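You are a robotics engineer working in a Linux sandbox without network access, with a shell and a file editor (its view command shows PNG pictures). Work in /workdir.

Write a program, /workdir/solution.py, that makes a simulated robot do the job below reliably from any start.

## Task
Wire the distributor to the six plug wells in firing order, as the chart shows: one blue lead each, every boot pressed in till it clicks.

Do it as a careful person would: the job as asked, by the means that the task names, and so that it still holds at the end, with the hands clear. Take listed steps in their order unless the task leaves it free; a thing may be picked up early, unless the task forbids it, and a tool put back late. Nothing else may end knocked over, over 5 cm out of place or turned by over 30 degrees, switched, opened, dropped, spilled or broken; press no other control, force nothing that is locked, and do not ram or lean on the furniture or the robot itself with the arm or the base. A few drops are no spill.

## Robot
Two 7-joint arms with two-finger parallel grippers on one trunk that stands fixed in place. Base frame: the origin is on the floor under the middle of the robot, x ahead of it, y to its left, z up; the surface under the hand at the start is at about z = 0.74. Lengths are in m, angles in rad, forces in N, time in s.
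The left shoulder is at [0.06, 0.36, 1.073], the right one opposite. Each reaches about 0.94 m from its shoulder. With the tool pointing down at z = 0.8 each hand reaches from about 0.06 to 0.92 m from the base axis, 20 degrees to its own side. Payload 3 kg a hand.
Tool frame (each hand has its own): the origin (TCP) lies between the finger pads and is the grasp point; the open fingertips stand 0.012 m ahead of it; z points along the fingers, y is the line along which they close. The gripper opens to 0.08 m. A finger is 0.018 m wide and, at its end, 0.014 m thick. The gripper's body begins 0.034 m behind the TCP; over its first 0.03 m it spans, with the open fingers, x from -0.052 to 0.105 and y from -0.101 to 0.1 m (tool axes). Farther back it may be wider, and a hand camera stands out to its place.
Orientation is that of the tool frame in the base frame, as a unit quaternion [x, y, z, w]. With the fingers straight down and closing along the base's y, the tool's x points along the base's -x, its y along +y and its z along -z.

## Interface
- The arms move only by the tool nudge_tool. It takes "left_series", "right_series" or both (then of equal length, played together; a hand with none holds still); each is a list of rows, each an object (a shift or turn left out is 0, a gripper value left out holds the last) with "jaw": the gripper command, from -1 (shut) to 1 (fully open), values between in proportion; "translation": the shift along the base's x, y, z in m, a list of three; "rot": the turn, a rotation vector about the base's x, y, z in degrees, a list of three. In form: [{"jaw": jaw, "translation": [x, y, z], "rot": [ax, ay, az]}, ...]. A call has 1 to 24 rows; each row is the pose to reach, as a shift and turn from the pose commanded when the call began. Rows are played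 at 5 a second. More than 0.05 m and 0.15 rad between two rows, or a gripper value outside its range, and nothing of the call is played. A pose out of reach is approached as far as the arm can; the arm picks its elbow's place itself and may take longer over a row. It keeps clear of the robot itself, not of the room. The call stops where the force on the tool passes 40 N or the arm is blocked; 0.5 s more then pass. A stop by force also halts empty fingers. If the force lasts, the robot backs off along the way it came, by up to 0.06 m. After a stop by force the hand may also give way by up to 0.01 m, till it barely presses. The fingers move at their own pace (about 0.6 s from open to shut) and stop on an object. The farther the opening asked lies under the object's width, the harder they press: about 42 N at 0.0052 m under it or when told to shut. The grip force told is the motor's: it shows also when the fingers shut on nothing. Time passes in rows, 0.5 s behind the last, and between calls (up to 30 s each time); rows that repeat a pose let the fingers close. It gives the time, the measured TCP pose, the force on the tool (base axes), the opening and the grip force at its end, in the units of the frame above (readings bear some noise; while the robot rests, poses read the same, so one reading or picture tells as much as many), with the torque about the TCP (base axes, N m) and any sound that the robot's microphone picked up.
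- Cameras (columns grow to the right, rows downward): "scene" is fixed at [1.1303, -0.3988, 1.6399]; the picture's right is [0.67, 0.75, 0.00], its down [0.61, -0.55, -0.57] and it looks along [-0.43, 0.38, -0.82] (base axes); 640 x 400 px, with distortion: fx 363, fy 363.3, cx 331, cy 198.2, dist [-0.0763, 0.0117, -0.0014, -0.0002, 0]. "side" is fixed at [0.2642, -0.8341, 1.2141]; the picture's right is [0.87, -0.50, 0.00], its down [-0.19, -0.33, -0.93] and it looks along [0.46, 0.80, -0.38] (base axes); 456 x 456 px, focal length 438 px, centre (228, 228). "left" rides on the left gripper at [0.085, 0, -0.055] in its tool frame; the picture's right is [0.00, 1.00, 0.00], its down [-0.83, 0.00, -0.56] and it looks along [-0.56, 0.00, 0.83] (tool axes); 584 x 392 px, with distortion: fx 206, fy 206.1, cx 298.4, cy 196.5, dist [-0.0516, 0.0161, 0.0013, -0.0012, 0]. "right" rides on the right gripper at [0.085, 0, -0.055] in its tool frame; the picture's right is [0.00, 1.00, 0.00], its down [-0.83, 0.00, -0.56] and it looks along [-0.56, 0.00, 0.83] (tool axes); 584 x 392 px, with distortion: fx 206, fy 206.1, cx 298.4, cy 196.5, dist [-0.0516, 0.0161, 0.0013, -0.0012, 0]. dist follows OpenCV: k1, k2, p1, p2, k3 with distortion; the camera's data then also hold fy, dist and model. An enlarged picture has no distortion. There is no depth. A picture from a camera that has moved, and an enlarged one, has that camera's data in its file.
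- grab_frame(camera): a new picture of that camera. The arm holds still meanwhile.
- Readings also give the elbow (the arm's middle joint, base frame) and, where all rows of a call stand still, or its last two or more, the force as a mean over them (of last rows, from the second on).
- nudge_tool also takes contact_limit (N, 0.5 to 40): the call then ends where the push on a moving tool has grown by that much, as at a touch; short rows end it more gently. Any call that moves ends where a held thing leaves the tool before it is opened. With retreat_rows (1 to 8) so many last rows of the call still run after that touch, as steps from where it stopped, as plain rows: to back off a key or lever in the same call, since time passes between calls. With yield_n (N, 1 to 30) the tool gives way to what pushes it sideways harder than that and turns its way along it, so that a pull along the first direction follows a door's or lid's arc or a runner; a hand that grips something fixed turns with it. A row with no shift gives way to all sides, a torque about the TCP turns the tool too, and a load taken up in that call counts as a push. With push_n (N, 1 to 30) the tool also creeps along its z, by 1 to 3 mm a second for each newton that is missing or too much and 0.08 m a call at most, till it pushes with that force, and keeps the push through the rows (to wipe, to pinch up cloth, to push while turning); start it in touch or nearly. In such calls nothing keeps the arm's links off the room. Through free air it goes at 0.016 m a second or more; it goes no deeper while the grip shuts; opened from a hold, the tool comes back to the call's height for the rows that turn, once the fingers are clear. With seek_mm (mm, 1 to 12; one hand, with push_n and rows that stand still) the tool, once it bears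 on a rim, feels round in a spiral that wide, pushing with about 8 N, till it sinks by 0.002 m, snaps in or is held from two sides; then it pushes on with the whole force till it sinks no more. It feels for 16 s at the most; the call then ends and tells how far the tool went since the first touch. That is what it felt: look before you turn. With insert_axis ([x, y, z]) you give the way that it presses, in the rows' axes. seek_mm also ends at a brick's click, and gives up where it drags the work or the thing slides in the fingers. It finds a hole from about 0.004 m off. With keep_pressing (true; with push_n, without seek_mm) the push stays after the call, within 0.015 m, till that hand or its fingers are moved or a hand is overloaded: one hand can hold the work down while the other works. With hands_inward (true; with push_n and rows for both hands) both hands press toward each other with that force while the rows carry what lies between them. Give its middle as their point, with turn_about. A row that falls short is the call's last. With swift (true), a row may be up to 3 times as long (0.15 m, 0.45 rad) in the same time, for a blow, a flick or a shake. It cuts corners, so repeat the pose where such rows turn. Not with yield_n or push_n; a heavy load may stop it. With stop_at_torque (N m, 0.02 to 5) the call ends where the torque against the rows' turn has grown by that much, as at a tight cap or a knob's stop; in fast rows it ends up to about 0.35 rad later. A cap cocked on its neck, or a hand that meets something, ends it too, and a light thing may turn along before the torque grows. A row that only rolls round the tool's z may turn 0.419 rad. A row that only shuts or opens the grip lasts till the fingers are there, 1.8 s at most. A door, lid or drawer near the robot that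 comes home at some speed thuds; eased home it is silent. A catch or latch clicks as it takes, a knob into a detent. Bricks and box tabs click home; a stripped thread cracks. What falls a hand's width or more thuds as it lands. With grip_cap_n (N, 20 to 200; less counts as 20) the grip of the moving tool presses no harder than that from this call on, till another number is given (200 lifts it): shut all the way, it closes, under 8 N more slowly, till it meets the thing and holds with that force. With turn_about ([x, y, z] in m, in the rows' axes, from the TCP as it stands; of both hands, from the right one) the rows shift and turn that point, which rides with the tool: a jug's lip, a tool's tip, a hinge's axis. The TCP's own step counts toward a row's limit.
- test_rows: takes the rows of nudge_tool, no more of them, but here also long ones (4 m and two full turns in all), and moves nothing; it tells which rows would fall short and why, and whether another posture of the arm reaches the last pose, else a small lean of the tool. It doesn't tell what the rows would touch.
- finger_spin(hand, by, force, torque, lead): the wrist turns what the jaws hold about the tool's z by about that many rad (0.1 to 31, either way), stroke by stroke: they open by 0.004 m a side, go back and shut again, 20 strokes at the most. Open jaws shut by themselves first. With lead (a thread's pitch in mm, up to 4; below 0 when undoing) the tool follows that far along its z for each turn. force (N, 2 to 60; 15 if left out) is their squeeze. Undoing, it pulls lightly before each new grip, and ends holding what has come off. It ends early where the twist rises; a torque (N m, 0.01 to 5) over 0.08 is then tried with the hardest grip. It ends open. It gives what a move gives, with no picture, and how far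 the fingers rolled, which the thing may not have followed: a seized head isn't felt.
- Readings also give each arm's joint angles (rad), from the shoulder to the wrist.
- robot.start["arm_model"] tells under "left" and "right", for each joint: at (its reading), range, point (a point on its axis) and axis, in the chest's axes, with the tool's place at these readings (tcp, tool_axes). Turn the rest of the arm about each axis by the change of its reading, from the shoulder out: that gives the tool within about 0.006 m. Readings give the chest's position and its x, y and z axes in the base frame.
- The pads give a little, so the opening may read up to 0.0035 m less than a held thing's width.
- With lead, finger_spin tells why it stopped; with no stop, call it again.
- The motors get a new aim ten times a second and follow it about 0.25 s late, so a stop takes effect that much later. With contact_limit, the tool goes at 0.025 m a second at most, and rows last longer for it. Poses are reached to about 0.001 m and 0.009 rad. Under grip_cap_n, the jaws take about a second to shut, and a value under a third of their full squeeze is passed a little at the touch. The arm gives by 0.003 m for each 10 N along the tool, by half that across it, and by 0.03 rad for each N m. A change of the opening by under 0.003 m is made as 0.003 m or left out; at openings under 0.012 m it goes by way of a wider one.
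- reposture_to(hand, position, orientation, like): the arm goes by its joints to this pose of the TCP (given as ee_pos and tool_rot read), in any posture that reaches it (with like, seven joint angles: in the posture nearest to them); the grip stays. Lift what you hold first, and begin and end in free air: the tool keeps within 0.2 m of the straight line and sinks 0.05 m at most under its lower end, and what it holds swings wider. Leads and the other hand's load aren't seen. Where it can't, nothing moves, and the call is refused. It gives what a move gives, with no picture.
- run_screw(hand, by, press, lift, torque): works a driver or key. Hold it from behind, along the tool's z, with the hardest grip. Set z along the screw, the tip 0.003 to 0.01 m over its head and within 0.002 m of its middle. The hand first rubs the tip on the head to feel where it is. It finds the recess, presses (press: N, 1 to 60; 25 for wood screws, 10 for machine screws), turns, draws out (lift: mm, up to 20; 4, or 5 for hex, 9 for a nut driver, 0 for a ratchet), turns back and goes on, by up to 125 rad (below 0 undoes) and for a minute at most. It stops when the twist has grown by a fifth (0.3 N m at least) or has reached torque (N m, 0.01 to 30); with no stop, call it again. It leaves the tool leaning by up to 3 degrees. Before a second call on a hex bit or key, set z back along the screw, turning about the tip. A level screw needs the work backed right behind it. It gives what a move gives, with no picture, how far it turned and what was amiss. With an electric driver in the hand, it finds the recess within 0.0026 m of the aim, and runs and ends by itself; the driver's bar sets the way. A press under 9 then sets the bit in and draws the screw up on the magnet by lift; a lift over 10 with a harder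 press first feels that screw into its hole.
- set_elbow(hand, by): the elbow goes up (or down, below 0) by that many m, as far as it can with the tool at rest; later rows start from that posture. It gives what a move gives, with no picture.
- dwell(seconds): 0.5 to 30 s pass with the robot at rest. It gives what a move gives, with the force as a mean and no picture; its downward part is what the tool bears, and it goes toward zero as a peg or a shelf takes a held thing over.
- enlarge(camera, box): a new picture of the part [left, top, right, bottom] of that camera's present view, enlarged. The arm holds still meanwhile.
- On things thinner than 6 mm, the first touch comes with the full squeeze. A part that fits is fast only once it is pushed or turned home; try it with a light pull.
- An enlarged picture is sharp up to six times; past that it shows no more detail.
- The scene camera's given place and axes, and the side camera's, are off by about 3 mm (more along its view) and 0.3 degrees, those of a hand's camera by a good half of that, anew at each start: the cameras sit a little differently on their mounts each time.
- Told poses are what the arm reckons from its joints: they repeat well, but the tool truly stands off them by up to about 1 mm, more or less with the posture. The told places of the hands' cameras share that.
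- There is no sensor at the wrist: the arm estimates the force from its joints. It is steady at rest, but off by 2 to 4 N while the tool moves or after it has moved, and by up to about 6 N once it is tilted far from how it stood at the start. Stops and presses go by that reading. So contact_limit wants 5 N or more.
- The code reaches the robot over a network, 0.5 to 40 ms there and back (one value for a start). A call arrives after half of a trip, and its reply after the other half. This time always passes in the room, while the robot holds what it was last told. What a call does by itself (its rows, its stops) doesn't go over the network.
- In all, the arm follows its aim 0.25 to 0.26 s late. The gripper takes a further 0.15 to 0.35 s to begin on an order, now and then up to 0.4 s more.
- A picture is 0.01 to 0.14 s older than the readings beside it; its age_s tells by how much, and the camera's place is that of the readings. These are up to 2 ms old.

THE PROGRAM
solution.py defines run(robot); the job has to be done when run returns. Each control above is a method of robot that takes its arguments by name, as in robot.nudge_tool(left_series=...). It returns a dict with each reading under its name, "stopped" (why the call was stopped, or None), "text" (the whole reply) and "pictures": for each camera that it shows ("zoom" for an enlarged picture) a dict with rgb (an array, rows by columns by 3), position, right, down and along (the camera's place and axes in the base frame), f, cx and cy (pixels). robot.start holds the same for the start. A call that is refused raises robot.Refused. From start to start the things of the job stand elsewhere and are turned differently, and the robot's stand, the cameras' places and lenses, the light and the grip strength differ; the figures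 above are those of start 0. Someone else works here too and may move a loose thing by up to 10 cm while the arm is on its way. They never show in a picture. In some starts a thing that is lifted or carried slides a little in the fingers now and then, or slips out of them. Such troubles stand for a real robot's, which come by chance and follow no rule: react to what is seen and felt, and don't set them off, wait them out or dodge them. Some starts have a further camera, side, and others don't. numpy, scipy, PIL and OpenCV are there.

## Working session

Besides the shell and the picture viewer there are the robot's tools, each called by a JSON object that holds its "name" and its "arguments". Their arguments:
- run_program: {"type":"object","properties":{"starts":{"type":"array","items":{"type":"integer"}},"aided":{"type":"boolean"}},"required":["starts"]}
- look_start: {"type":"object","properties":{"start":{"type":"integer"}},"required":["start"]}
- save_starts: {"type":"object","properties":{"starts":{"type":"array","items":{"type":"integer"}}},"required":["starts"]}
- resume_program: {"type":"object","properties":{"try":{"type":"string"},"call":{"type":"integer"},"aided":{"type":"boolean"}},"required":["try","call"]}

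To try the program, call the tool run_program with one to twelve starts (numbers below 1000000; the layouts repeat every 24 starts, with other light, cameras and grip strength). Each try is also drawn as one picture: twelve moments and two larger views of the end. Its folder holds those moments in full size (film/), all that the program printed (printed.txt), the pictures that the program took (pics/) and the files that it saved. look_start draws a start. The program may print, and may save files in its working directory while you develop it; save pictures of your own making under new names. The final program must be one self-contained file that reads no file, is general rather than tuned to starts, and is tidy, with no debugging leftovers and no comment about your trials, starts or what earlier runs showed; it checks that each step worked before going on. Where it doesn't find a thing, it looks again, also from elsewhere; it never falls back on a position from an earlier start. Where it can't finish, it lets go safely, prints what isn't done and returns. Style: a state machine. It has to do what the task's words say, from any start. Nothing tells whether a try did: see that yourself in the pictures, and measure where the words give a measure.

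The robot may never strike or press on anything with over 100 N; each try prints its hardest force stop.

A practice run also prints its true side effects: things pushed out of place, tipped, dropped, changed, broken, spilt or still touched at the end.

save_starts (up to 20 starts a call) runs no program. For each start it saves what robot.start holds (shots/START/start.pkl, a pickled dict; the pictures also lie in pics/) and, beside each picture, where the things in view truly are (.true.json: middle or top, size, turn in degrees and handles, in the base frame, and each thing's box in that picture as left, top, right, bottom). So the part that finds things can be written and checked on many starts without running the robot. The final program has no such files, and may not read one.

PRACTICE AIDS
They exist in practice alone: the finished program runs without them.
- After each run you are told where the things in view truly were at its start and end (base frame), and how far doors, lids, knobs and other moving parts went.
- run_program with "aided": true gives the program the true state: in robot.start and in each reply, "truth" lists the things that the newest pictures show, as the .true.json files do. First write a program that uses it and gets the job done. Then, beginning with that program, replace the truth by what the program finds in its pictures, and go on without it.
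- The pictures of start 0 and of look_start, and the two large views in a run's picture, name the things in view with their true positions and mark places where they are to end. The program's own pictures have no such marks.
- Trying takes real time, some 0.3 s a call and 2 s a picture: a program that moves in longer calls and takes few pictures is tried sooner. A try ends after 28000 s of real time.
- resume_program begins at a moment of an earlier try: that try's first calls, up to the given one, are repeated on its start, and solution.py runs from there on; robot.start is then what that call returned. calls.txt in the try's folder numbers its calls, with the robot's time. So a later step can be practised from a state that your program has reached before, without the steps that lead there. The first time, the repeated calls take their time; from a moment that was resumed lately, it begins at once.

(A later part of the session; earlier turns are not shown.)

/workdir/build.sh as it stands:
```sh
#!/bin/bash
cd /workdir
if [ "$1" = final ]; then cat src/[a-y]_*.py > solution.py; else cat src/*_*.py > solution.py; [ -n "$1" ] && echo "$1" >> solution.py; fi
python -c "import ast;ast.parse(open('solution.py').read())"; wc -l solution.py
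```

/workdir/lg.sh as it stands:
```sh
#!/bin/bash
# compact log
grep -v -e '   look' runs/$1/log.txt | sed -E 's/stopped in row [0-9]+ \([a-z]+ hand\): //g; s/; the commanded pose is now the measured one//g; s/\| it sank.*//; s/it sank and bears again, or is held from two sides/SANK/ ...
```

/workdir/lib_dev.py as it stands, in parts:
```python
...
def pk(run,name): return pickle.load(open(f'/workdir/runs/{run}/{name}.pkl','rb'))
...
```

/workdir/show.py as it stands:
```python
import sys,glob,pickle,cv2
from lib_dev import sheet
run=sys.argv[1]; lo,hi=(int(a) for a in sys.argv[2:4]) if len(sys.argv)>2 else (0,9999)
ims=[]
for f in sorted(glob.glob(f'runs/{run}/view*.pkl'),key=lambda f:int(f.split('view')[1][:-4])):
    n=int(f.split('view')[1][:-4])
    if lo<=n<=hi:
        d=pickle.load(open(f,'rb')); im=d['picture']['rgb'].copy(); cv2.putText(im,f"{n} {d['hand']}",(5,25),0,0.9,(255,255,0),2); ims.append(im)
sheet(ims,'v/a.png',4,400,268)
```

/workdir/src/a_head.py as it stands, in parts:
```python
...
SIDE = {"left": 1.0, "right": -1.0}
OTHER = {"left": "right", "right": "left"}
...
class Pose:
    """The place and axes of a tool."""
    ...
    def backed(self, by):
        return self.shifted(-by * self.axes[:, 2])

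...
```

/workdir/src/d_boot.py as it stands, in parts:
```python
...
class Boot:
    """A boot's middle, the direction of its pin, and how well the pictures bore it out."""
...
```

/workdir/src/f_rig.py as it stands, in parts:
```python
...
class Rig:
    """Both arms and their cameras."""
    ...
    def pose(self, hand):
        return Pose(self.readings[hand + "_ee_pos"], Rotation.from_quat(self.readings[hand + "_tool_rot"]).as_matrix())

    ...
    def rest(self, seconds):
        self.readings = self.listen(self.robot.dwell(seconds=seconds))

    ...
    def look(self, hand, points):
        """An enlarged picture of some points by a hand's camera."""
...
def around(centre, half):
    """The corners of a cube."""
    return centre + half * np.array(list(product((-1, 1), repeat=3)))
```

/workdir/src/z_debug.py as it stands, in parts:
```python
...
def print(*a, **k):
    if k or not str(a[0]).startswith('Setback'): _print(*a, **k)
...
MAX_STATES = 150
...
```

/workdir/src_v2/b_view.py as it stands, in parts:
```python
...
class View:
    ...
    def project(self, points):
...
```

{"name": "run_program", "arguments": {"starts": [64,48,49,50,52,53,55,56]}}

```text
start 64: the program ran to its end; ended at 761 s after 468 calls; force stops 0; side effects: none; picture: runs/020_start64/film.png
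truly, at the start (base frame, m): ignition lead middle [0.482, -0.316, 0.745]; lead boot middle [0.331, -0.306, 0.749], turned -91.0 degrees; lead boot middle [0.632, -0.312, 0.749], turned -91.0 degrees; ignition lead middle [0.516, -0.406, 0.745]; lead boot middle [0.365, -0.416, 0.749], turned -84.0 degrees; lead boot middle [0.665, -0.383, 0.749], turned -84.0 degrees; ignition lead middle [0.588, -0.463, 0.745]; lead boot middle [0.437, -0.462, 0.749], turned -88.0 degrees; lead boot middle [0.738, -0.451, 0.749], turned -88.0 degrees; ignition lead middle [0.498, 0.085, 0.745]; lead boot middle [0.348, 0.083, 0.749], turned -92.0 degrees; lead boot middle [0.648, 0.073, 0.749], turned -92.0 degrees; ignition lead middle [0.495, 0.136, 0.745]; lead boot middle [0.345, 0.138, 0.749], turned -93.0 degrees; lead boot middle [0.645, 0.122, 0.749], turned -93.0 degrees; ignition lead middle [0.559, 0.199, 0.745]
truly, at the end (base frame, m): ignition lead middle [0.566, -0.2, 0.929]; lead boot middle [0.59, -0.238, 0.842], turned 50.0 degrees; lead boot middle [0.53, -0.166, 0.854], turned 59.0 degrees; ignition lead middle [0.558, -0.169, 0.923]; lead boot middle [0.53, -0.239, 0.842], turned -1.0 degrees; lead boot middle [0.57, -0.098, 0.854], turned 55.0 degrees; ignition lead middle [0.488, -0.167, 0.924]; lead boot middle [0.47, -0.238, 0.842], turned 0.0 degrees; lead boot middle [0.49, -0.098, 0.854], turned 58.0 degrees; ignition lead middle [0.542, -0.072, 0.92]; lead boot middle [0.59, -0.002, 0.842], turned 124.0 degrees; lead boot middle [0.49, -0.142, 0.854], turned 158.0 degrees; ignition lead middle [0.544, -0.068, 0.92]; lead boot middle [0.53, -0.002, 0.842], turned 31.0 degrees; lead boot middle [0.57, -0.143, 0.854], turned -102.0 degrees; ignition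 lead middle [0.507, -0.035, 0.928]
All six leads are plugged in.
plugged 12 states 75 real 1774

start 48: the program ran to its end; ended at 701 s after 433 calls; force stops 0; side effects: none; picture: runs/020_start48/film.png
truly, at the start (base frame, m): ignition lead middle [0.716, -0.222, 0.745]; lead boot middle [0.566, -0.231, 0.749], turned -84.0 degrees; lead boot middle [0.865, -0.201, 0.749], turned -84.0 degrees; ignition lead middle [0.717, -0.282, 0.745]; lead boot middle [0.566, -0.28, 0.749], turned -88.0 degrees; lead boot middle [0.867, -0.271, 0.749], turned -88.0 degrees; ignition lead middle [0.767, -0.36, 0.745]; lead boot middle [0.616, -0.367, 0.749], turned -85.0 degrees; lead boot middle [0.916, -0.34, 0.749], turned -85.0 degrees; ignition lead middle [0.717, 0.216, 0.745]; lead boot middle [0.566, 0.212, 0.749], turned -91.0 degrees; lead boot middle [0.867, 0.208, 0.749], turned -91.0 degrees; ignition lead middle [0.709, 0.265, 0.745]; lead boot middle [0.559, 0.249, 0.749], turned -86.0 degrees; lead boot middle [0.86, 0.269, 0.749], turned -86.0 degrees; ignition lead middle [0.724, 0.327, 0.745]
truly, at the end (base frame, m): ignition lead middle [0.683, -0.07, 0.924]; lead boot middle [0.67, -0.138, 0.842], turned 62.0 degrees; lead boot middle [0.69, 0.003, 0.854], turned 6.0 degrees; ignition lead middle [0.766, -0.102, 0.929]; lead boot middle [0.79, -0.139, 0.842], turned 63.0 degrees; lead boot middle [0.73, -0.066, 0.854], turned 47.0 degrees; ignition lead middle [0.758, -0.068, 0.923]; lead boot middle [0.73, -0.138, 0.842], turned 1.0 degrees; lead boot middle [0.77, 0.002, 0.854], turned 52.0 degrees; ignition lead middle [0.743, 0.026, 0.92]; lead boot middle [0.79, 0.098, 0.842], turned 131.0 degrees; lead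 boot middle [0.69, -0.042, 0.854], turned 120.0 degrees; ignition lead middle [0.709, 0.066, 0.928]; lead boot middle [0.67, 0.099, 0.842], turned 132.0 degrees; lead boot middle [0.73, 0.026, 0.854], turned 123.0 degrees; ignition lead middle [0.743, 0.032, 0.92]
All six leads are plugged in.
plugged 12 states 68 real 1617

start 49: the program ran to its end; ended at 763 s after 484 calls; force stops 1, the hardest at 40 N; side effects: none; picture: runs/020_start49/film.png
truly, at the start (base frame, m): ignition lead middle [0.489, -0.299, 0.745]; lead boot middle [0.338, -0.305, 0.749], turned -88.0 degrees; lead boot middle [0.636, -0.272, 0.749], turned -80.0 degrees; ignition lead middle [0.492, -0.402, 0.745]; lead boot middle [0.347, -0.361, 0.749], turned -100.0 degrees; lead boot middle [0.637, -0.445, 0.749], turned -112.0 degrees; ignition lead middle [0.605, -0.319, 0.749]; lead boot middle [0.465, -0.262, 0.749], turned -107.0 degrees; lead boot middle [0.746, -0.371, 0.749], turned -115.0 degrees; ignition lead middle [0.508, 0.137, 0.745]; lead boot middle [0.359, 0.117, 0.749], turned -87.0 degrees; lead boot middle [0.658, 0.157, 0.749], turned -78.0 degrees; ignition lead middle [0.478, 0.221, 0.745]; lead boot middle [0.327, 0.212, 0.749], turned -89.0 degrees; lead boot middle [0.628, 0.218, 0.749], turned -89.0 degrees; ignition lead middle [0.614, 0.254, 0.745]
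truly, at the end (base frame, m): ignition lead middle [0.561, -0.119, 0.923]; lead boot middle [0.53, -0.188, 0.842], turned 7.0 degrees; lead boot middle [0.57, -0.047, 0.854], turned 44.0 degrees; ignition lead middle [0.566, -0.149, 0.929]; lead boot middle [0.59, -0.188, 0.842], turned 56.0 degrees; lead boot middle [0.529, -0.116, 0.854], turned 55.0 degrees; ignition lead middle [0.487, -0.116, 0.924]; lead boot middle [0.47, -0.188, 0.842], turned 39.0 degrees; lead boot middle [0.49, -0.048, 0.854], turned 89.0 degrees; ignition lead middle [0.548, -0.023, 0.92]; lead boot middle [0.59, 0.048, 0.842], turned -139.0 degrees; lead boot middle [0.491, -0.092, 0.854], turned 82.0 degrees; ignition lead middle [0.557, -0.023, 0.921]; lead boot middle [0.53, 0.049, 0.842], turned 129.0 degrees; lead boot middle [0.569, -0.093, 0.854], turned 115.0 degrees; ignition lead middle [0.505, 0.014, 0.929]
All six leads are plugged in.
plugged 12 states 75 real 1668

start 50: the program ran to its end; ended at 683 s after 429 calls; force stops 0; side effects: none; picture: runs/020_start50/film.png
truly, at the start (base frame, m): ignition lead middle [0.694, -0.263, 0.746]; lead boot middle [0.544, -0.242, 0.75], turned -97.0 degrees; lead boot middle [0.844, -0.274, 0.75], turned -97.0 degrees; ignition lead middle [0.752, -0.291, 0.745]; lead boot middle [0.608, -0.334, 0.749], turned -71.0 degrees; lead boot middle [0.892, -0.236, 0.749], turned -71.0 degrees; ignition lead middle [0.751, -0.442, 0.745]; lead boot middle [0.6, -0.448, 0.749], turned -85.0 degrees; lead boot middle [0.9, -0.424, 0.749], turned -85.0 degrees; ignition lead middle [0.709, 0.152, 0.745]; lead boot middle [0.56, 0.13, 0.749], turned -84.0 degrees; lead boot middle [0.859, 0.162, 0.749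], turned -84.0 degrees; ignition lead middle [0.681, 0.256, 0.745]; lead boot middle [0.547, 0.187, 0.749], turned -65.0 degrees; lead boot middle [0.819, 0.313, 0.755], turned -65.0 degrees; ignition lead middle [0.791, 0.315, 0.745]
truly, at the end (base frame, m): ignition lead middle [0.761, -0.119, 0.922]; lead boot middle [0.73, -0.188, 0.842], turned 26.0 degrees; lead boot middle [0.77, -0.047, 0.854], turned 31.0 degrees; ignition lead middle [0.767, -0.148, 0.929]; lead boot middle [0.79, -0.188, 0.842], turned 0.0 degrees; lead boot middle [0.73, -0.116, 0.854], turned 51.0 degrees; ignition lead middle [0.687, -0.115, 0.924]; lead boot middle [0.67, -0.188, 0.842], turned 28.0 degrees; lead boot middle [0.69, -0.048, 0.854], turned 94.0 degrees; ignition lead middle [0.747, -0.022, 0.92]; lead boot middle [0.79, 0.048, 0.842], turned 136.0 degrees; lead boot middle [0.69, -0.092, 0.854], turned 120.0 degrees; ignition lead middle [0.697, 0.017, 0.929]; lead boot middle [0.67, 0.049, 0.842], turned 57.0 degrees; lead boot middle [0.73, -0.025, 0.854], turned -149.0 degrees; ignition lead middle [0.764, -0.024, 0.92]
All six leads are plugged in.
plugged 12 states 66 real 1528

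start 52: the program ran to its end; ended at 982 s after 584 calls; force stops 0; side effects: none; picture: runs/020_start52/film.png
truly, at the start (base frame, m): ignition lead middle [0.592, -0.164, 0.745]; lead boot middle [0.443, -0.142, 0.749], turned -96.0 degrees; lead boot middle [0.742, -0.173, 0.749], turned -96.0 degrees; ignition lead middle [0.595, -0.251, 0.745]; lead boot middle [0.445, -0.263, 0.749], turned -83.0 degrees; lead boot middle [0.743, -0.226, 0.749], turned -83.0 degrees; ignition lead middle [0.666, -0.36, 0.745]; lead boot middle [0.517, -0.337, 0.749], turned -96.0 degrees; lead boot middle [0.816, -0.37, 0.749], turned -96.0 degrees; ignition lead middle [0.732, 0.211, 0.745]; lead boot middle [0.583, 0.234, 0.749], turned -101.0 degrees; lead boot middle [0.879, 0.178, 0.749], turned -100.0 degrees; ignition lead middle [0.577, 0.276, 0.745]; lead boot middle [0.428, 0.294, 0.749], turned -96.0 degrees; lead boot middle [0.721, 0.236, 0.749], turned -106.0 degrees; ignition lead middle [0.713, 0.313, 0.745]
truly, at the end (base frame, m): ignition lead middle [0.664, -0.051, 0.928]; lead boot middle [0.69, -0.089, 0.842], turned -59.0 degrees; lead boot middle [0.63, -0.016, 0.854], turned 113.0 degrees; ignition lead middle [0.662, -0.019, 0.923]; lead boot middle [0.631, -0.088, 0.842], turned -2.0 degrees; lead boot middle [0.67, 0.052, 0.854], turned 52.0 degrees; ignition lead middle [0.644, 0.079, 0.919]; lead boot middle [0.59, 0.008, 0.854], turned -136.0 degrees; lead boot middle [0.69, 0.148, 0.842], turned 23.0 degrees; ignition lead middle [0.604, 0.114, 0.929]; lead boot middle [0.57, 0.148, 0.842], turned 138.0 degrees; lead boot middle [0.629, 0.076, 0.854], turned 118.0 degrees; ignition lead middle [0.573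, -0.024, 0.922]; lead boot middle [0.59, 0.053, 0.854], turned 99.0 degrees; lead boot middle [0.57, -0.088, 0.842], turned 7.0 degrees; ignition lead middle [0.663, 0.077, 0.921]
All six leads are plugged in.
plugged 12 states 95 real 2214

start 53: the program ran to its end; ended at 818 s after 491 calls; force stops 0; side effects: none; picture: runs/020_start53/film.png
truly, at the start (base frame, m): ignition lead middle [0.574, -0.271, 0.745]; lead boot middle [0.425, -0.249, 0.749], turned -96.0 degrees; lead boot middle [0.725, -0.281, 0.749], turned -96.0 degrees; ignition lead middle [0.575, -0.362, 0.745]; lead boot middle [0.425, -0.354, 0.749], turned -91.0 degrees; lead boot middle [0.726, -0.357, 0.749], turned -91.0 degrees; ignition lead middle [0.599, -0.437, 0.745]; lead boot middle [0.451, -0.41, 0.749], turned -98.0 degrees; lead boot middle [0.749, -0.451, 0.749], turned -98.0 degrees; ignition lead middle [0.603, 0.146, 0.745]; lead boot middle [0.453, 0.137, 0.749], turned -89.0 degrees; lead boot middle [0.754, 0.142, 0.749], turned -89.0 degrees; ignition lead middle [0.655, 0.208, 0.745]; lead boot middle [0.505, 0.191, 0.749], turned -86.0 degrees; lead boot middle [0.805, 0.212, 0.749], turned -86.0 degrees; ignition lead middle [0.612, 0.268, 0.745]
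truly, at the end (base frame, m): ignition lead middle [0.666, -0.151, 0.929]; lead boot middle [0.69, -0.189, 0.842], turned 52.0 degrees; lead boot middle [0.63, -0.116, 0.854], turned 58.0 degrees; ignition lead middle [0.663, -0.117, 0.921]; lead boot middle [0.631, -0.188, 0.842], turned 57.0 degrees; lead boot middle [0.67, -0.047, 0.854], turned 55.0 degrees; ignition lead middle [0.588, -0.117, 0.922]; lead boot middle [0.59, -0.048, 0.854], turned 58.0 degrees; lead boot middle [0.57, -0.189, 0.842], turned 67.0 degrees; ignition lead middle [0.645, -0.021, 0.92]; lead boot middle [0.69, 0.048, 0.842], turned 137.0 degrees; lead boot middle [0.59, -0.092, 0.854], turned 167.0 degrees; ignition lead middle [0.605, 0.015, 0.929]; lead boot middle [0.57, 0.049, 0.842], turned -174.0 degrees; lead boot middle [0.629, -0.024, 0.854], turned 121.0 degrees; ignition lead middle [0.663, -0.023, 0.92]
All six leads are plugged in.
plugged 12 states 76 real 1742

start 55: the program ran to its end; ended at 900 s after 625 calls; force stops 11, the hardest at 43 N; side effects: none; picture: runs/020_start55/film.png
truly, at the start (base frame, m): ignition lead middle [0.577, -0.325, 0.745]; lead boot middle [0.426, -0.325, 0.749], turned -88.0 degrees; lead boot middle [0.727, -0.312, 0.749], turned -88.0 degrees; ignition lead middle [0.578, -0.402, 0.745]; lead boot middle [0.427, -0.4, 0.749], turned -88.0 degrees; lead boot middle [0.728, -0.391, 0.749], turned -88.0 degrees; ignition lead middle [0.58, -0.503, 0.745]; lead boot middle [0.439, -0.449, 0.749], turned -108.0 degrees; lead boot middle [0.725, -0.544, 0.749], turned -108.0 degrees; ignition lead middle [0.703, 0.101, 0.745]; lead boot middle [0.553, 0.081, 0.749], turned -85.0 degrees; lead boot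 middle [0.853, 0.107, 0.749], turned -85.0 degrees; ignition lead middle [0.587, 0.138, 0.745]; lead boot middle [0.436, 0.141, 0.749], turned -94.0 degrees; lead boot middle [0.737, 0.122, 0.749], turned -94.0 degrees; ignition lead middle [0.644, 0.239, 0.745]
truly, at the end (base frame, m): ignition lead middle [0.652, 0.205, 0.745]; lead boot middle [0.803, 0.202, 0.75], turned 91.0 degrees; lead boot middle [0.502, 0.194, 0.749], turned 97.0 degrees; ignition lead middle [0.659, -0.168, 0.922]; lead boot middle [0.63, -0.238, 0.842], turned 55.0 degrees; lead boot middle [0.669, -0.097, 0.854], turned 54.0 degrees; ignition lead middle [0.667, -0.199, 0.929]; lead boot middle [0.69, -0.238, 0.842], turned 1.0 degrees; lead boot middle [0.63, -0.166, 0.854], turned 52.0 degrees; ignition lead middle [0.702, 0.101, 0.745]; lead boot middle [0.553, 0.081, 0.75], turned -85.0 degrees; lead boot middle [0.853, 0.107, 0.749], turned -85.0 degrees; ignition lead middle [0.657, -0.071, 0.923]; lead boot middle [0.631, -0.002, 0.842], turned 124.0 degrees; lead boot middle [0.669, -0.143, 0.854], turned 116.0 degrees; ignition lead middle [0.645, 0.02, 0.897]
Not plugged: tower 1, well 1, tower 4, well 4, tower 6, well 6
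plugged 6 states 110 real 2293

start 56: the program ran to its end; ended at 716 s after 431 calls; force stops 0; side effects: none; picture: runs/020_start56/film.png
truly, at the start (base frame, m): ignition lead middle [0.573, -0.165, 0.745]; lead boot middle [0.427, -0.129, 0.749], turned -101.0 degrees; lead boot middle [0.722, -0.189, 0.749], turned -101.0 degrees; ignition lead middle [0.604, -0.253, 0.745]; lead boot middle [0.454, -0.251, 0.749], turned -88.0 degrees; lead boot middle [0.754, -0.243, 0.749], turned -88.0 degrees; ignition lead middle [0.607, -0.345, 0.745]; lead boot middle [0.46, -0.378, 0.749], turned -75.0 degrees; lead boot middle [0.751, -0.299, 0.749], turned -75.0 degrees; ignition lead middle [0.577, 0.248, 0.745]; lead boot middle [0.427, 0.262, 0.749], turned -98.0 degrees; lead boot middle [0.726, 0.222, 0.749], turned -98.0 degrees; ignition lead middle [0.613, 0.31, 0.745]; lead boot middle [0.463, 0.308, 0.749], turned -92.0 degrees; lead boot middle [0.764, 0.299, 0.749], turned -92.0 degrees; ignition lead middle [0.672, 0.36, 0.745]
truly, at the end (base frame, m): ignition lead middle [0.665, -0.051, 0.929]; lead boot middle [0.691, -0.089, 0.842], turned 52.0 degrees; lead boot middle [0.629, -0.016, 0.854], turned 55.0 degrees; ignition lead middle [0.588, -0.017, 0.924]; lead boot middle [0.57, -0.088, 0.842], turned 0.0 degrees; lead boot middle [0.59, 0.052, 0.854], turned 65.0 degrees; ignition lead middle [0.657, -0.018, 0.923]; lead boot middle [0.63, -0.088, 0.842], turned 1.0 degrees; lead boot middle [0.67, 0.052, 0.854], turned 53.0 degrees; ignition lead middle [0.643, 0.077, 0.92]; lead boot middle [0.69, 0.148, 0.842], turned 121.0 degrees; lead boot middle [0.59, 0.008, 0.854], turned 126.0 degrees; ignition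 lead middle [0.645, 0.083, 0.92]; lead boot middle [0.63, 0.149, 0.842], turned 35.0 degrees; lead boot middle [0.67, 0.007, 0.854], turned -107.0 degrees; ignition lead middle [0.608, 0.116, 0.928]
All six leads are plugged in.
plugged 12 states 68 real 1641
```

```bash
cd /workdir; cat > rep2.sh <<'EOF'
#!/bin/bash
for r in "$@"; do echo "#### $r"; ./lg.sh $r 400 | awk '/^== /{st=$2" "$4} /SETBACK/&&!/forced/{print st": "$0} /FORCED/{print st": "$0} /^== (tow|put|give|inspect)/{print} /heard: .*pop/&&st!~/unplug/{print st": POP "$2}' | sed -E 's/\{.*//; s/the force on the tool changed by.*/TOUCH/; s/the force on the tool passed its limit/FORCE/; s/\(the readings.*//; s/ +/ /g' | cut -c1-110; done
EOF
chmod +x rep2.sh; ./rep2.sh 020_start55 020_start52 020_start49 020_start53 020_start64 | grep -v '== insp'
```

```text
#### 020_start55
plug_tower 2: FORCED D ('right',)
plug_tower 5: FORCED E ('left',)
catch 3: FORCED A ('right',)
catch 4: FORCED A ('left',)
plug_tower 4: SETBACK 254 no click 
present 4: SETBACK 259 the held thing left the tool 
plug_tower 4: SETBACK 293 the arm fell short 
recover 4: SETBACK 296 the arm fell short 
plug_tower 4: SETBACK 305 the right hand's grip will not do 
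plug_tower 4: SETBACK 328 the arm fell short 
recover 4: SETBACK 331 the arm fell short 
plug_tower 4: SETBACK 341 FORCE at 40 N 
plug_tower 4: SETBACK 352 the right hand's grip will not do 
plug_tower 4: SETBACK 376 FORCE at 40 N 
plug_tower 4: SETBACK 388 FORCE at 41 N 
plug_tower 4: SETBACK 399 the right hand's grip will not do 
plug_tower 4: SETBACK 422 FORCE at 40 N 
plug_tower 4: SETBACK 434 FORCE at 43 N 
plug_tower 4: SETBACK 445 the right hand's grip will not do 
plug_tower 4: SETBACK 469 FORCE at 40 N 
plug_tower 4: SETBACK 481 FORCE at 40 N 
plug_tower 4: SETBACK 492 the right hand's grip will not do 
plug_tower 4: SETBACK 515 FORCE at 40 N 
plug_tower 4: SETBACK 527 FORCE at 42 N 
plug_tower 4: SETBACK 538 the right hand's grip will not do 
plug_tower 4: SETBACK 562 the arm fell short 
recover 4: SETBACK 565 the arm fell short 
plug_tower 4: SETBACK 575 FORCE at 40 N 
plug_tower 4: SETBACK 586 the right hand's grip will not do 
plug_tower 4: SETBACK 609 FORCE at 41 N 
== give_up lead 4 call 609 t 865
== put_down lead 4 call 615 t 876
#### 020_start52
catch 2: FORCED A ('right',)
catch 5: FORCED A ('left',)
present 3: FORCED B ('right',)
== tow lead 4 call 204 t 321
plug_well 4: FORCED C ('left',)
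== tow lead 6 call 296 t 476
== tow lead 6 call 310 t 501
catch 6: SETBACK 339 the fingers did not close on a boot 
catch 6: SETBACK 353 the fingers did not close on a boot 
catch 6: SETBACK 367 the fingers did not close on a boot 
== put_down lead 6 call 371 t 612
plug_tower 6: FORCED D ('left',)
== tow lead 1 call 443 t 735
== tow lead 1 call 457 t 761
plug_tower 1: FORCED E ('right',)
plug_well 1: SETBACK 530 no click 
#### 020_start49
present 2: FORCED B ('right',)
plug_well 5: FORCED C ('left',)
plug_tower 3: FORCED D ('right',)
plug_tower 4: FORCED E ('left',)
== tow lead 6 call 289 t 459
catch 6: FORCED A ('left',)
== tow lead 6 call 320 t 511
== tow lead 1 call 376 t 602
catch 1: FORCED A ('right',)
== tow lead 1 call 411 t 657
tow 1: SETBACK 412 FORCE at 40 N 
#### 020_start53
plug_tower 2: FORCED D ('right',)
plug_tower 5: FORCED E ('left',)
catch 3: FORCED A ('right',)
plug_well 3: SETBACK 199 the grip will not do 
catch 4: FORCED A ('left',)
== tow lead 6 call 308 t 501
present 6: FORCED B ('left',)
== tow lead 1 call 387 t 630
plug_well 1: FORCED C ('right',)
#### 020_start64
catch 2: FORCED A ('right',)
present 5: FORCED B ('left',)
pick 3: SETBACK 147 TOUCH
plug_well 3: FORCED C ('right',)
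plug_tower 4: FORCED D ('left',)
plug_tower 6: FORCED E ('left',)
plug_tower 6: SETBACK 345 no click 
plug_tower 6: SETBACK 356 the right hand's grip will not do 
catch 1: FORCED A ('left',)
```

```bash
cd /workdir && ./lg.sh 020_start55 210 | awk '/== find_lead lead 4/{f=1} f' | sed -n 1,75p
```

```text
== find_lead lead 4 call 205 t 328
   boot [0.4942 0.2464 0.7475] [-0.99  0.11  0.02] 0.80
   boot [0.5492 0.1847 0.7506] [0.27 0.96 0.01] 0.74
   boot [ 0.4761 -0.1078  0.7509] [-0.19 -0.98  0.05] 0.65
== pick lead 4 call 210 t 331
   plan left [0.4942 0.2464 0.749 ] [-0.99  0.11  0.  ] 0.80 tcp [0.5007 0.2457 0.757 ] z [-0.67  0.07 -0.74] x [-0.74  0.08  0.67] 0.036
   lying [0.4935 0.2472 0.7489] [-1.   0.1 -0. ] 0.96 moved [-0.0007  0.0008 -0.0001]
   grip 215 left 0 -> 0.0177 28.5 F [-0.3, -3.3, 1.0]
== present lead 4 call 216 t 344
== catch lead 4 call 217 t 347
   FORCED A ('left',)
   ! 218 ['l'] None heard: thud, thud, thud
== recover lead 4 call 219 t 351
   grip 221 left 0.025 -> 0.0251 0.0 F [0.4, 1.2, 0.3]
== find_lead lead 4 call 223 t 358
   boot [0.4807 0.2498 0.7483] [-0.16  0.99  0.03] 0.79
   boot [0.5493 0.1848 0.7497] [0.27 0.96 0.09] 0.73
   boot [ 0.4763 -0.1064  0.753 ] [-0.18 -0.98  0.12] 0.69
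   boot [ 0.5178 -0.0482  0.7512] [ 0.1  -0.99 -0.02] 0.57
== pick lead 4 call 228 t 361
   plan left [0.4807 0.2498 0.749 ] [-0.16  0.99  0.  ] 0.79 tcp [0.4817 0.2434 0.757 ] z [-0.11  0.66 -0.74] x [-0.12  0.73  0.67] 0.036
   lying [0.4805 0.2515 0.749 ] [-0.16  0.99 -0.  ] 0.97 moved [-0.0002  0.0017  0.    ]
   grip 233 left 0 -> 0.0177 27.7 F [-1.1, -1.1, 0.9]
== present lead 4 call 234 t 376
== catch lead 4 call 235 t 378
   boot [ 0.464  -0.104   1.0131] [-0.06 -0.42 -0.91] 0.84
   grip 244 right 0 -> 0.0167 27.7 F [0.2, -1.6, 0.4]
== plug_tower lead 4 call 244 t 393
   held 2 gain 0.74 [-0.0053 -0.0003  0.0171] [0.65 0.   0.76] 0.91 lean 49.1 tip moved [-0.0053 -0.0003  0.0082]
   held 2 gain 0.28 [ 0.0012 -0.0002  0.0095] [ 0.74 -0.    0.67] 0.89 lean 42.2 tip moved [ 0.0016 -0.0002 -0.0007]
   held 1 gain 0.01 [-0.005  -0.0003  0.0168] [0.68 0.01 0.74] 0.87 lean 47.4 tip moved [ 0.0008  0.0002 -0.0008]
   held 1 gain 0.01 [-0.0052 -0.0003  0.017 ] [0.65 0.01 0.76] 0.87 lean 49.1 tip moved [ 0.0001  0.0002 -0.0001]
   ! 254 ['r'] the held thing left the tool went: [-0.0084, -0.0002, -0.0237] | heard: snap | the held thing left the tool
   pressed 254 True bearing 180 tip-socket [-0.0046 -0.0006 -0.0261] F [-3.9, -2.0, 1.0] q [-1.648, -0.902, 2.183, 2.316, -0.065, -0.347, 1.037]
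   SETBACK 254 no click {'left': (([0.5992, 0.0792, 0.9699]), 0.0177, [-0.2, -0.3, 1.7]), 'right': (([ 0.6059, -0.0749,  0.8481]), 0.0, [-3.9, -2.0, 1.0])}
== recover lead 4 call 254 t 406
   grip 256 right 0.025 -> 0.0251 0.1 F [0.2, -2.6, 1.2]
== present lead 4 call 258 t 414
   ! 259 ['l'] the held thing left the tool the held thing left the tool
   SETBACK 259 the held thing left the tool {'left': (([0.4997, 0.0962, 1.1489]), 0.0, [1.0, 0.0, 0.8]), 'right': (([ 0.5093, -0.4509,  1.0586]), 0.0251, [-0.1, 1.1, -1.0])}
== recover lead 4 call 259 t 417
   grip 261 left 0.025 -> 0.0251 0.1 F [0.2, 0.0, 0.6]
== find_lead lead 4 call 263 t 425
   boot [0.5496 0.1866 0.7504] [0.27 0.95 0.14] 0.74
   boot [ 0.4763 -0.1054  0.7519] [-0.17 -0.98  0.07] 0.67
== pick lead 4 call 268 t 428
   plan left [0.5496 0.1866 0.749 ] [0.27 0.96 0.  ] 0.74 tcp [0.5478 0.1804 0.757 ] z [ 0.18  0.64 -0.74] x [0.2  0.72 0.67] 0.036
   lying [0.5503 0.1886 0.7491] [0.28 0.96 0.01] 0.94 moved [0.0008 0.0019 0.0001]
   grip 273 left 0 -> 0.018 28.5 F [-1.6, 0.5, 0.5]
== present lead 4 call 274 t 442
== catch lead 4 call 275 t 444
   boot [ 0.4786 -0.1007  1.0151] [ 0.02 -0.46 -0.89] 0.80
   grip 284 right 0 -> 0.0174 28.3 F [-0.6, -1.8, -0.8]
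== plug_tower lead 4 call 284 t 460
   held 2 gain 0.66 [-0.003  -0.0003  0.0143] [ 0.68 -0.    0.73] 0.91 lean 46.9 tip moved [-0.0023 -0.0004  0.0047]
   held 2 gain 0.55 [ 0.0025 -0.0001  0.0094] [0.83 0.01 0.56] 0.91 lean 33.8 tip moved [ 0.0051  0.0001 -0.0036]
   held 1 gain 0.14 [-0.0014 -0.0008  0.0127] [0.68 0.01 0.73] 0.83 lean 47.1 tip moved [ 0.0015 -0.0003 -0.0015]
   held 1 gain 0.12 [-0.0026 -0.0008  0.0137] [0.68 0.01 0.73] 0.84 lean 47.2 tip moved [ 0.0003 -0.0002 -0.0005]
   SETBACK 293 the arm fell short {'left': (([0.5984, 0.0793, 0.9695]), 0.018, [0.6, 0.2, 1.0]), 'right': (([ 0.6126, -0.0728,  0.8912]), 0.0174, [-20.9, -6.5, 28.2])}
== recover lead 4 call 293 t 467
   SETBACK 296 the arm fell short {'left': (([0.5996, 0.0794, 0.9689]), 0.018, [0.5, 0.1, 1.3]), 'right': (([ 0.5676, -0.0752,  0.9339]), 0.0174, [-0.8, -2.4, 0.6])}
== recover lead 4 call 296 t 472
== plug_tower lead 4 call 297 t 473
   held 2 gain 0.65 [-0.0033 -0.0004  0.0102] [ 0.75 -0.02  0.66] 0.91 lean 41.5 tip moved [ 0.0009 -0.0002 -0.0053]
   held 2 gain 0.07 [0.002  0.     0.0096] [0.83 0.   0.56] 0.91 lean 34.4 tip moved [-0.0006  0.      0.0004]
   grip 304 right 0.025 -> 0.0245 0.1 F [-0.5, -1.6, 0.2]
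   SETBACK 305 the right hand's grip will not do {'left': (([0.48  , 0.1008, 1.15  ]), 0.018, [0.4, 0.7, -0.7]), 'right': (([ 0.4529, -0.1347,  1.0829]), 0.0245, [-0.9, -1.2, -0.1])}
== recover lead 4 call 305 t 481
   grip 307 right 0.025 -> 0.0245 0.0 F [-0.9, -1.3, -0.2]
== present lead 4 call 309 t 489
== catch lead 4 call 310 t 490
   boot [ 0.4795 -0.1023  1.0253] [ 0.   -0.45 -0.89] 0.80
   grip 319 right 0 -> 0.0177 28.2 F [0.1, -1.0, -0.4]
== plug_tower lead 4 call 319 t 505
   held 2 gain 0.45 [-0.0029 -0.0005  0.011 ] [ 0.69 -0.02  0.72] 0.92 lean 46.3 tip moved [-0.002  -0.0009  0.0012]
```

View /workdir/runs/020_start55/film.png

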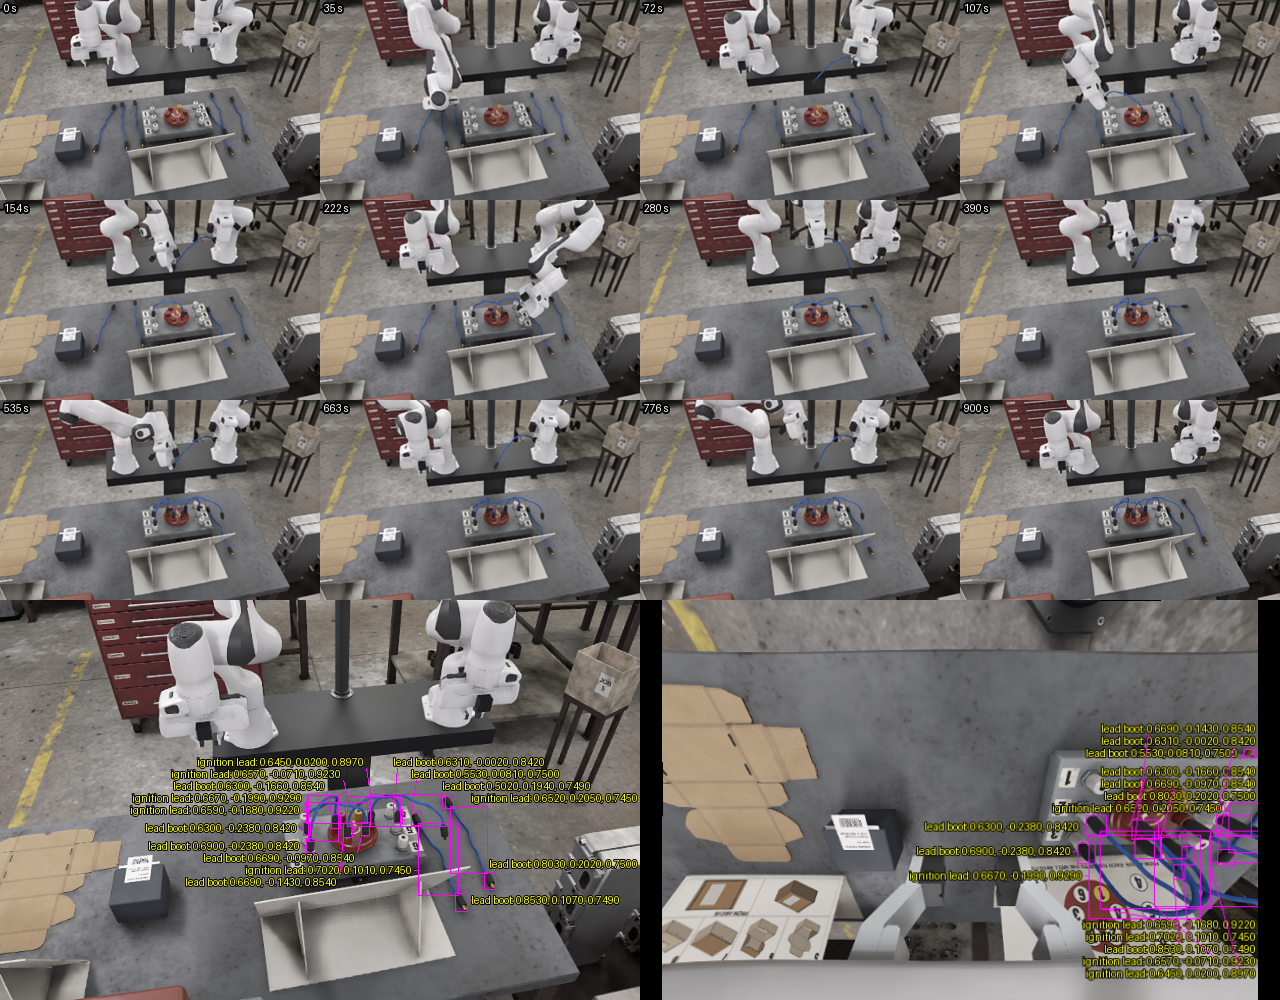

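```bash
cd /workdir && ./lg.sh 020_start52 190 | awk '/call 296/{f=1} f' | grep -v '   grip.*0.025' | sed -n 1,60p; python show.py 020_start52 326 367
```

```text
== tow lead 6 call 296 t 476
   plan left [0.5028 0.18   0.749 ] [0.06 1.   0.  ] 0.75 tcp [0.4993 0.142  0.7548] z [ 0.25 -0.19 -0.95] x [-0.76  0.58 -0.31] 0.049143448784811104
   grip 300 left 0 -> 0.0056 34.6 F [-2.7, 2.3, 6.1]
   ! 305 ['l'] None heard: thud
== find_lead lead 6 call 305 t 499
   boot [0.5875 0.2705 0.7501] [ 0.64 -0.77 -0.01] 0.76
   boot [0.4877 0.1071 0.7516] [-0.22  0.98  0.02] 0.70
== tow lead 6 call 310 t 501
   plan left [0.5875 0.2705 0.749 ] [ 0.64 -0.77 -0.  ] 0.76 tcp [0.4251 0.4745 0.7525] z [ 0.  0. -1.] x [-0.47  0.88  0.  ] 0.0178
   grip 314 left 0 -> 0.0055 34.8 F [0.8, 0.0, 1.1]
== find_lead lead 6 call 318 t 524
   boot [0.4802 0.3502 0.7505] [-0.93  0.29  0.21] 0.81
   boot [0.4878 0.1063 0.7497] [-0.22  0.97  0.01] 0.68
   boot [0.7527 0.2236 0.7499] [ 0.9  -0.42  0.1 ] 0.60
== pick lead 6 call 323 t 526
   plan left [0.4802 0.3502 0.7505] [-0.93  0.29  0.21] 0.81 tcp [0.4879 0.3478 0.757 ] z [-0.77  0.24 -0.59] x [-0.56  0.18  0.81] 0.036
   lying [0.4787 0.3501 0.7507] [-0.93  0.29  0.2 ] 0.95 moved [-0.0015 -0.0001  0.0001]
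   grip 328 left 0 -> 0.0177 34.9 F [4.7, 0.4, 8.2]
== present lead 6 call 329 t 540
== catch lead 6 call 330 t 542
   boot [ 0.4484 -0.0899  1.0154] [-0.12 -0.46 -0.88] 0.86
   grip 339 right 0 -> 0.0 27.2 F [0.0, -0.6, 0.2]
   SETBACK 339 the fingers did not close on a boot {'left': (([0.4798, 0.1017, 1.1496]), 0.0177, [1.0, -1.0, 0.1]), 'right': (([ 0.446 , -0.0927,  1.0252]), 0.0, [0.0, -0.6, 0.2])}
== recover lead 6 call 339 t 557
== present lead 6 call 343 t 565
== catch lead 6 call 344 t 566
   boot [ 0.4497 -0.0918  1.0153] [-0.11 -0.48 -0.87] 0.88
   grip 353 right 0 -> 0.0 27.3 F [0.2, -0.7, -0.1]
   SETBACK 353 the fingers did not close on a boot {'left': (([0.4799, 0.1016, 1.15  ]), 0.0176, [1.4, -0.4, -0.3]), 'right': (([ 0.4469, -0.0934,  1.0246]), 0.0, [0.2, -0.7, -0.1])}
== recover lead 6 call 353 t 581
== present lead 6 call 357 t 588
== catch lead 6 call 358 t 590
   boot [ 0.4479 -0.0915  1.0153] [-0.11 -0.5  -0.86] 0.68
   grip 367 right 0 -> 0.0 24.0 F [0.2, -0.3, -0.7]
   SETBACK 367 the fingers did not close on a boot {'left': (([0.4799, 0.1005, 1.1503]), 0.0176, [1.1, -0.9, 0.5]), 'right': (([ 0.4446, -0.0936,  1.0237]), 0.0, [0.2, -0.3, -0.7])}
== recover lead 6 call 367 t 605
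== present lead 6 call 371 t 612
== put_down lead 6 call 371 t 612
   ! 378 reposture_to [] None 
== find_lead lead 6 call 378 t 631
   boot [0.4941 0.3493 0.7497] [-0.98  0.13  0.17] 0.76
   boot [0.4872 0.1062 0.7498] [-0.23  0.97  0.  ] 0.69
== pick lead 6 call 383 t 634
   plan left [0.4941 0.3493 0.749 ] [-0.99  0.14  0.  ] 0.76 tcp [0.5005 0.3484 0.757 ] z [-0.66  0.09 -0.74] x [-0.74  0.1   0.67] 0.036
   lying [0.494  0.3495 0.7491] [-0.99  0.13 -0.  ] 0.89 moved [-0.      0.0001  0.0001]
   grip 388 left 0 -> 0.0176 34.7 F [2.8, 1.0, 0.6]
== present lead 6 call 389 t 646
== catch lead 6 call 390 t 650
   boot [ 0.459  -0.1014  1.0146] [-0.04 -0.47 -0.88] 0.87
   grip 399 right 0 -> 0.0169 35.2 F [0.0, -0.1, 0.8]
== plug_tower lead 6 call 399 t 664
   FORCED D ('left',)
== recover lead 6 call 401 t 668
== present lead 6 call 405 t 676
== catch lead 6 call 406 t 678
   boot [0.4753 0.1104 1.0157] [-0.08  0.55 -0.83] 0.98
   grip 415 left 0 -> 0.0169 35.3 F [1.0, -1.0, 1.1]
== plug_tower lead 6 call 415 t 694
   held 2 gain 0.69 [-0.0059 -0.001   0.0168] [0.68 0.   0.73] 0.89 lean 47.0 tip moved [-0.0052 -0.0009  0.0073]
   held 2 gain 0.57 [-0.0049  0.0007  0.0156] [0.69 0.02 0.72] 0.80 lean 46.4 tip moved [-0.004   0.0011  0.0059]
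```

View /workdir/v/a.png

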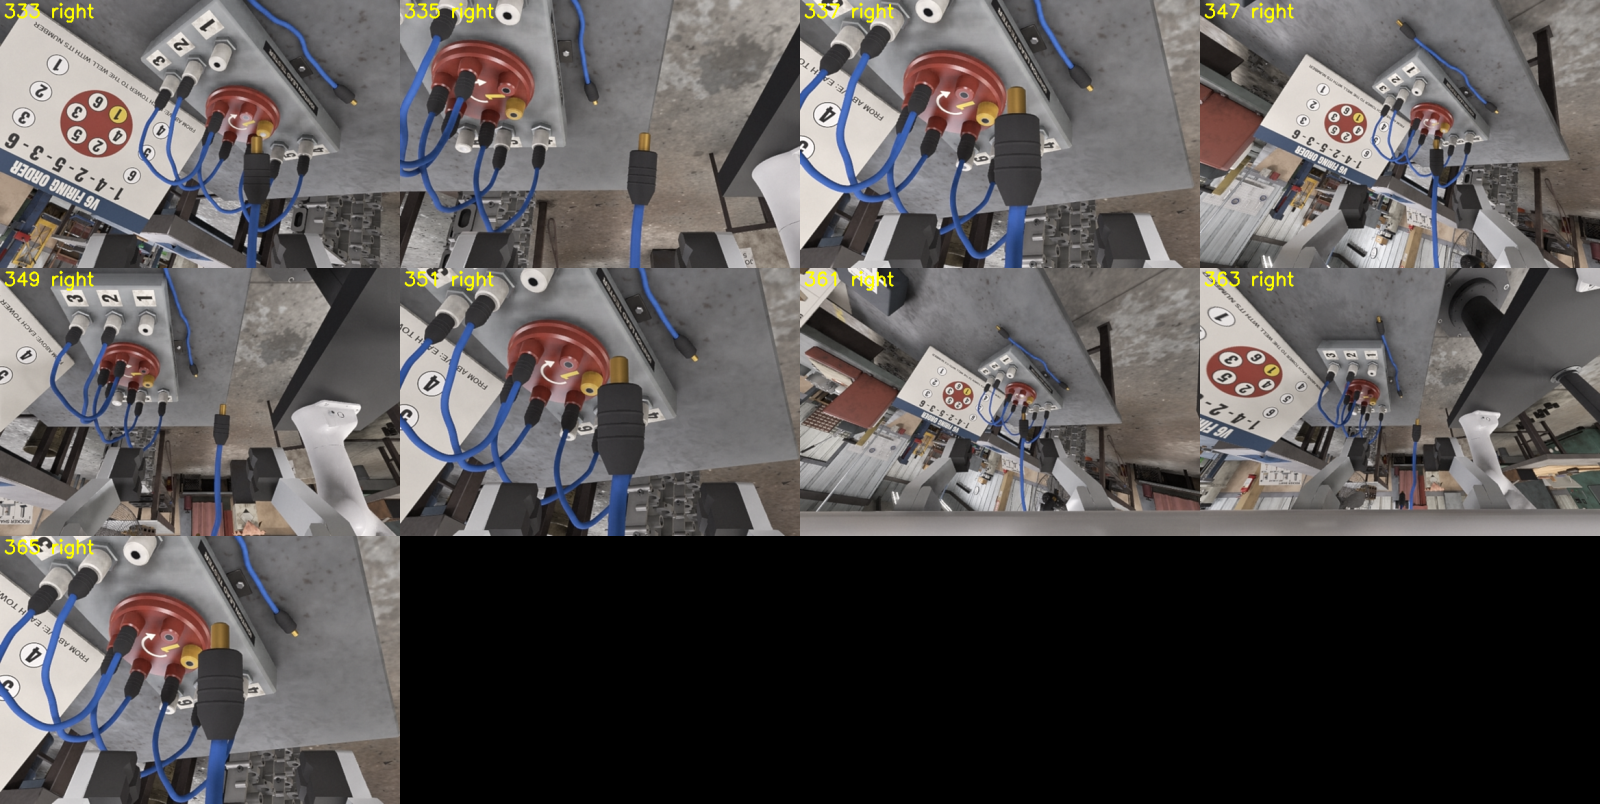

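```bash
cd /workdir && cat > t25.py <<'EOF'
from dev import *
import re
num=lambda s:np.array([float(x) for x in re.findall(r'-?\d+\.?\d*(?:e-?\d+)?',s)])
rows=[]
for d in sorted(sum([glob.glob(f'runs/{p}_*') for p in sys.argv[1:]],[])):
    run=d[5:]; st=None; cur=None
    for l in open(d+'/log.txt'):
        m=re.match(r'== (\w+) lead (\w+) call (\d+)',l)
        if m:
            st,lead,call=m.groups(); k=0
            if st=='catch': cur=None
        if st=='catch' and l.startswith('   look'): lk=int(l.split()[1])
        if st=='catch' and l.startswith('   boot') and cur is None: cur=dict(b=num(l),run=run,lead=lead,call=call)
        if st=='catch' and l.startswith('   grip') and cur:
            cur['hand']=l.split()[2]; cur['open']=float(l.split()[5]); P=pk(run,'view%03d'%lk)['poses']; cur['holder']=Pose(*P[OTHER[cur['hand']]]); rows.append(cur)
        if st=='plug_tower' and l.startswith('   held 2') and cur and 'hand' in cur:
            order=['left','right'] if int(lead)<4 else ['right','left']
            if order[k]==cur['hand'] and 'g' not in cur: v=num(l.split('gain')[1]); cur['g']=Boot(v[1:4],v[4:7])
            k+=1
out=[]
for r in rows:
    s=SIDE[r['hand']]; rel=(r['b'][:3]-r['holder'].position)*[1,s,1]; ax=r['b'][3:6]*[1,s,1]
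    a=-r['g'].centre@np.cross(Y,r['g'].axis) if 'g' in r else (0.03 if r['open']<0.003 else np.nan)
    out.append((a,r['run'],r['lead'],r['call'],r['hand'][0],rel.round(3),ax,r['b'][6],r['g'].centre@r['g'].axis if 'g' in r else np.nan))
out=[o for o in out if np.isfinite(o[0])]; out.sort(key=lambda o:o[0])
print(len(out),np.percentile([o[0] for o in out],[0,5,25,50,75,90,95,100]),'along',np.nanpercentile([o[-1] for o in out],[0,5,50,95,100]))
for o in out[::len(out)//8][:8]+out[-22:]: print('%.4f'%o[0],*o[1:-1],'%.4f'%o[-1])
EOF
python t25.py 019 020
```

```text
142 [0.0032 0.0053 0.0063 0.0076 0.0093 0.0119 0.0147 0.03  ] along [0.0036 0.0052 0.0065 0.0088 0.0103]
0.0032 020_start52 4 260 l [-0.018  0.204 -0.141] [-0.07  0.32 -0.94] 0.97 0.0036
0.0056 019_start51 4 158 r [ 0.005  0.207 -0.142] [ 0.03  0.41 -0.91] 0.93 0.0075
0.0063 019_start46 4 158 r [ 0.009  0.208 -0.149] [ 0.04  0.4  -0.92] 0.94 0.0056
0.0069 020_start64 1 427 l [ 0.019  0.214 -0.142] [ 0.05  0.43 -0.9 ] 0.83 0.0052
0.0075 020_start49 5 89 r [ 0.011  0.214 -0.135] [ 0.06  0.42 -0.9 ] 0.95 0.0070
0.0081 020_start64 6 301 r [ 0.009  0.211 -0.137] [ 0.04  0.41 -0.91] 0.95 0.0070
0.0092 019_start51 5 72 r [ 0.012  0.215 -0.137] [ 0.06  0.43 -0.9 ] 0.91 0.0079
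0.0100 020_start48 3 150 l [ 0.006  0.214 -0.145] [ 0.05  0.42 -0.91] 0.95 0.0064
0.0103 019_start44 3 115 l [ 0.011  0.208 -0.142] [ 0.05  0.41 -0.91] 0.96 0.0076
0.0103 020_start55 4 404 r [-0.     0.201 -0.126] [ 0.    0.48 -0.88] 0.79 0.0069
0.0105 019_start42 6 201 r [ 0.014  0.216 -0.135] [ 0.06  0.43 -0.9 ] 0.92 0.0075
0.0106 020_start55 4 358 r [ 0.002  0.2   -0.124] [ 0.    0.43 -0.9 ] 0.81 0.0069
0.0108 019_start58 5 72 r [ 0.013  0.21  -0.141] [ 0.05  0.42 -0.9 ] 0.93 0.0070
0.0112 020_start55 4 591 r [ 0.004  0.198 -0.129] [ 0.01  0.43 -0.9 ] 0.79 0.0075
0.0117 020_start55 4 451 r [-0.     0.199 -0.129] [-0.    0.47 -0.88] 0.8 0.0077
0.0119 020_start55 4 275 r [-0.001  0.202 -0.135] [ 0.02  0.46 -0.89] 0.8 0.0084
0.0125 020_start55 4 497 r [ 0.002  0.198 -0.13 ] [ 0.    0.45 -0.89] 0.8 0.0076
0.0133 020_start55 4 544 r [ 0.001  0.197 -0.13 ] [-0.    0.44 -0.9 ] 0.78 0.0086
0.0136 020_start56 5 107 r [-0.009  0.206 -0.137] [-0.04  0.4  -0.91] 0.95 0.0097
0.0143 020_start52 6 406 l [-0.005  0.211 -0.134] [-0.08  0.55 -0.83] 0.98 0.0079
0.0146 019_start42 2 29 l [-0.005  0.206 -0.142] [-0.03  0.42 -0.91] 0.96 0.0095
0.0147 020_start52 1 502 r [-0.031  0.21  -0.141] [-0.14  0.44 -0.89] 0.89 0.0099
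0.0147 020_start52 1 542 r [-0.042  0.195 -0.125] [-0.17  0.32 -0.93] 0.89 0.0101
0.0151 020_start55 4 235 r [-0.015  0.205 -0.137] [-0.06  0.42 -0.91] 0.84 0.0096
0.0154 020_start64 5 107 r [-0.01   0.206 -0.133] [-0.04  0.42 -0.91] 0.93 0.0085
0.0159 020_start52 1 477 l [-0.011  0.203 -0.138] [-0.06  0.43 -0.9 ] 0.99 0.0103
0.0166 020_start48 5 107 r [-0.01   0.202 -0.141] [-0.04  0.41 -0.91] 0.95 0.0103
0.0300 020_start52 6 330 r [-0.031  0.192 -0.134] [-0.12  0.46 -0.88] 0.86 nan
0.0300 020_start52 6 344 r [-0.03   0.193 -0.135] [-0.11  0.48 -0.87] 0.88 nan
0.0300 020_start52 6 358 r [-0.032  0.192 -0.135] [-0.11  0.5  -0.86] 0.68 nan
```

```bash
cd /workdir && cat > hook2.txt <<'EOF'
RESUME=('020_start52',330); MAX_STATES=1
_mv = Rig.move
def _move(rig, paths, step=0.044, **k):
    if step == 0.015:
        (h,), = [paths]; pose = paths[h][-1]; print(list(rig.gains))
        for b in (0.03, 0.015, 0.0):
            _mv(rig, {h: [pose.backed(b)]}, step); rig.rest(1.0)
            rig.look(h, around(pose.position, 0.05))
            for c in ('scene', 'side'):
                if c in rig.gains:
                    px = rig.first_views[c].project(around(pose.position + [0, 0.04, 0.05], 0.07))
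                    lo, hi = px.min(0), px.max(0)
                    try: cv2.imwrite(f'x_{c}_{b}.png', rig.robot.enlarge(camera=c, box=[int(max(v, 0)) for v in (*lo, *hi)])['pictures']['zoom']['rgb'][..., ::-1])
                    except Exception as e: print(e)
        return
    _mv(rig, paths, step, **k)
Rig.move = _move
EOF
./build.sh "$(cat hook2.txt)"
```

```text
1303 solution.py
```

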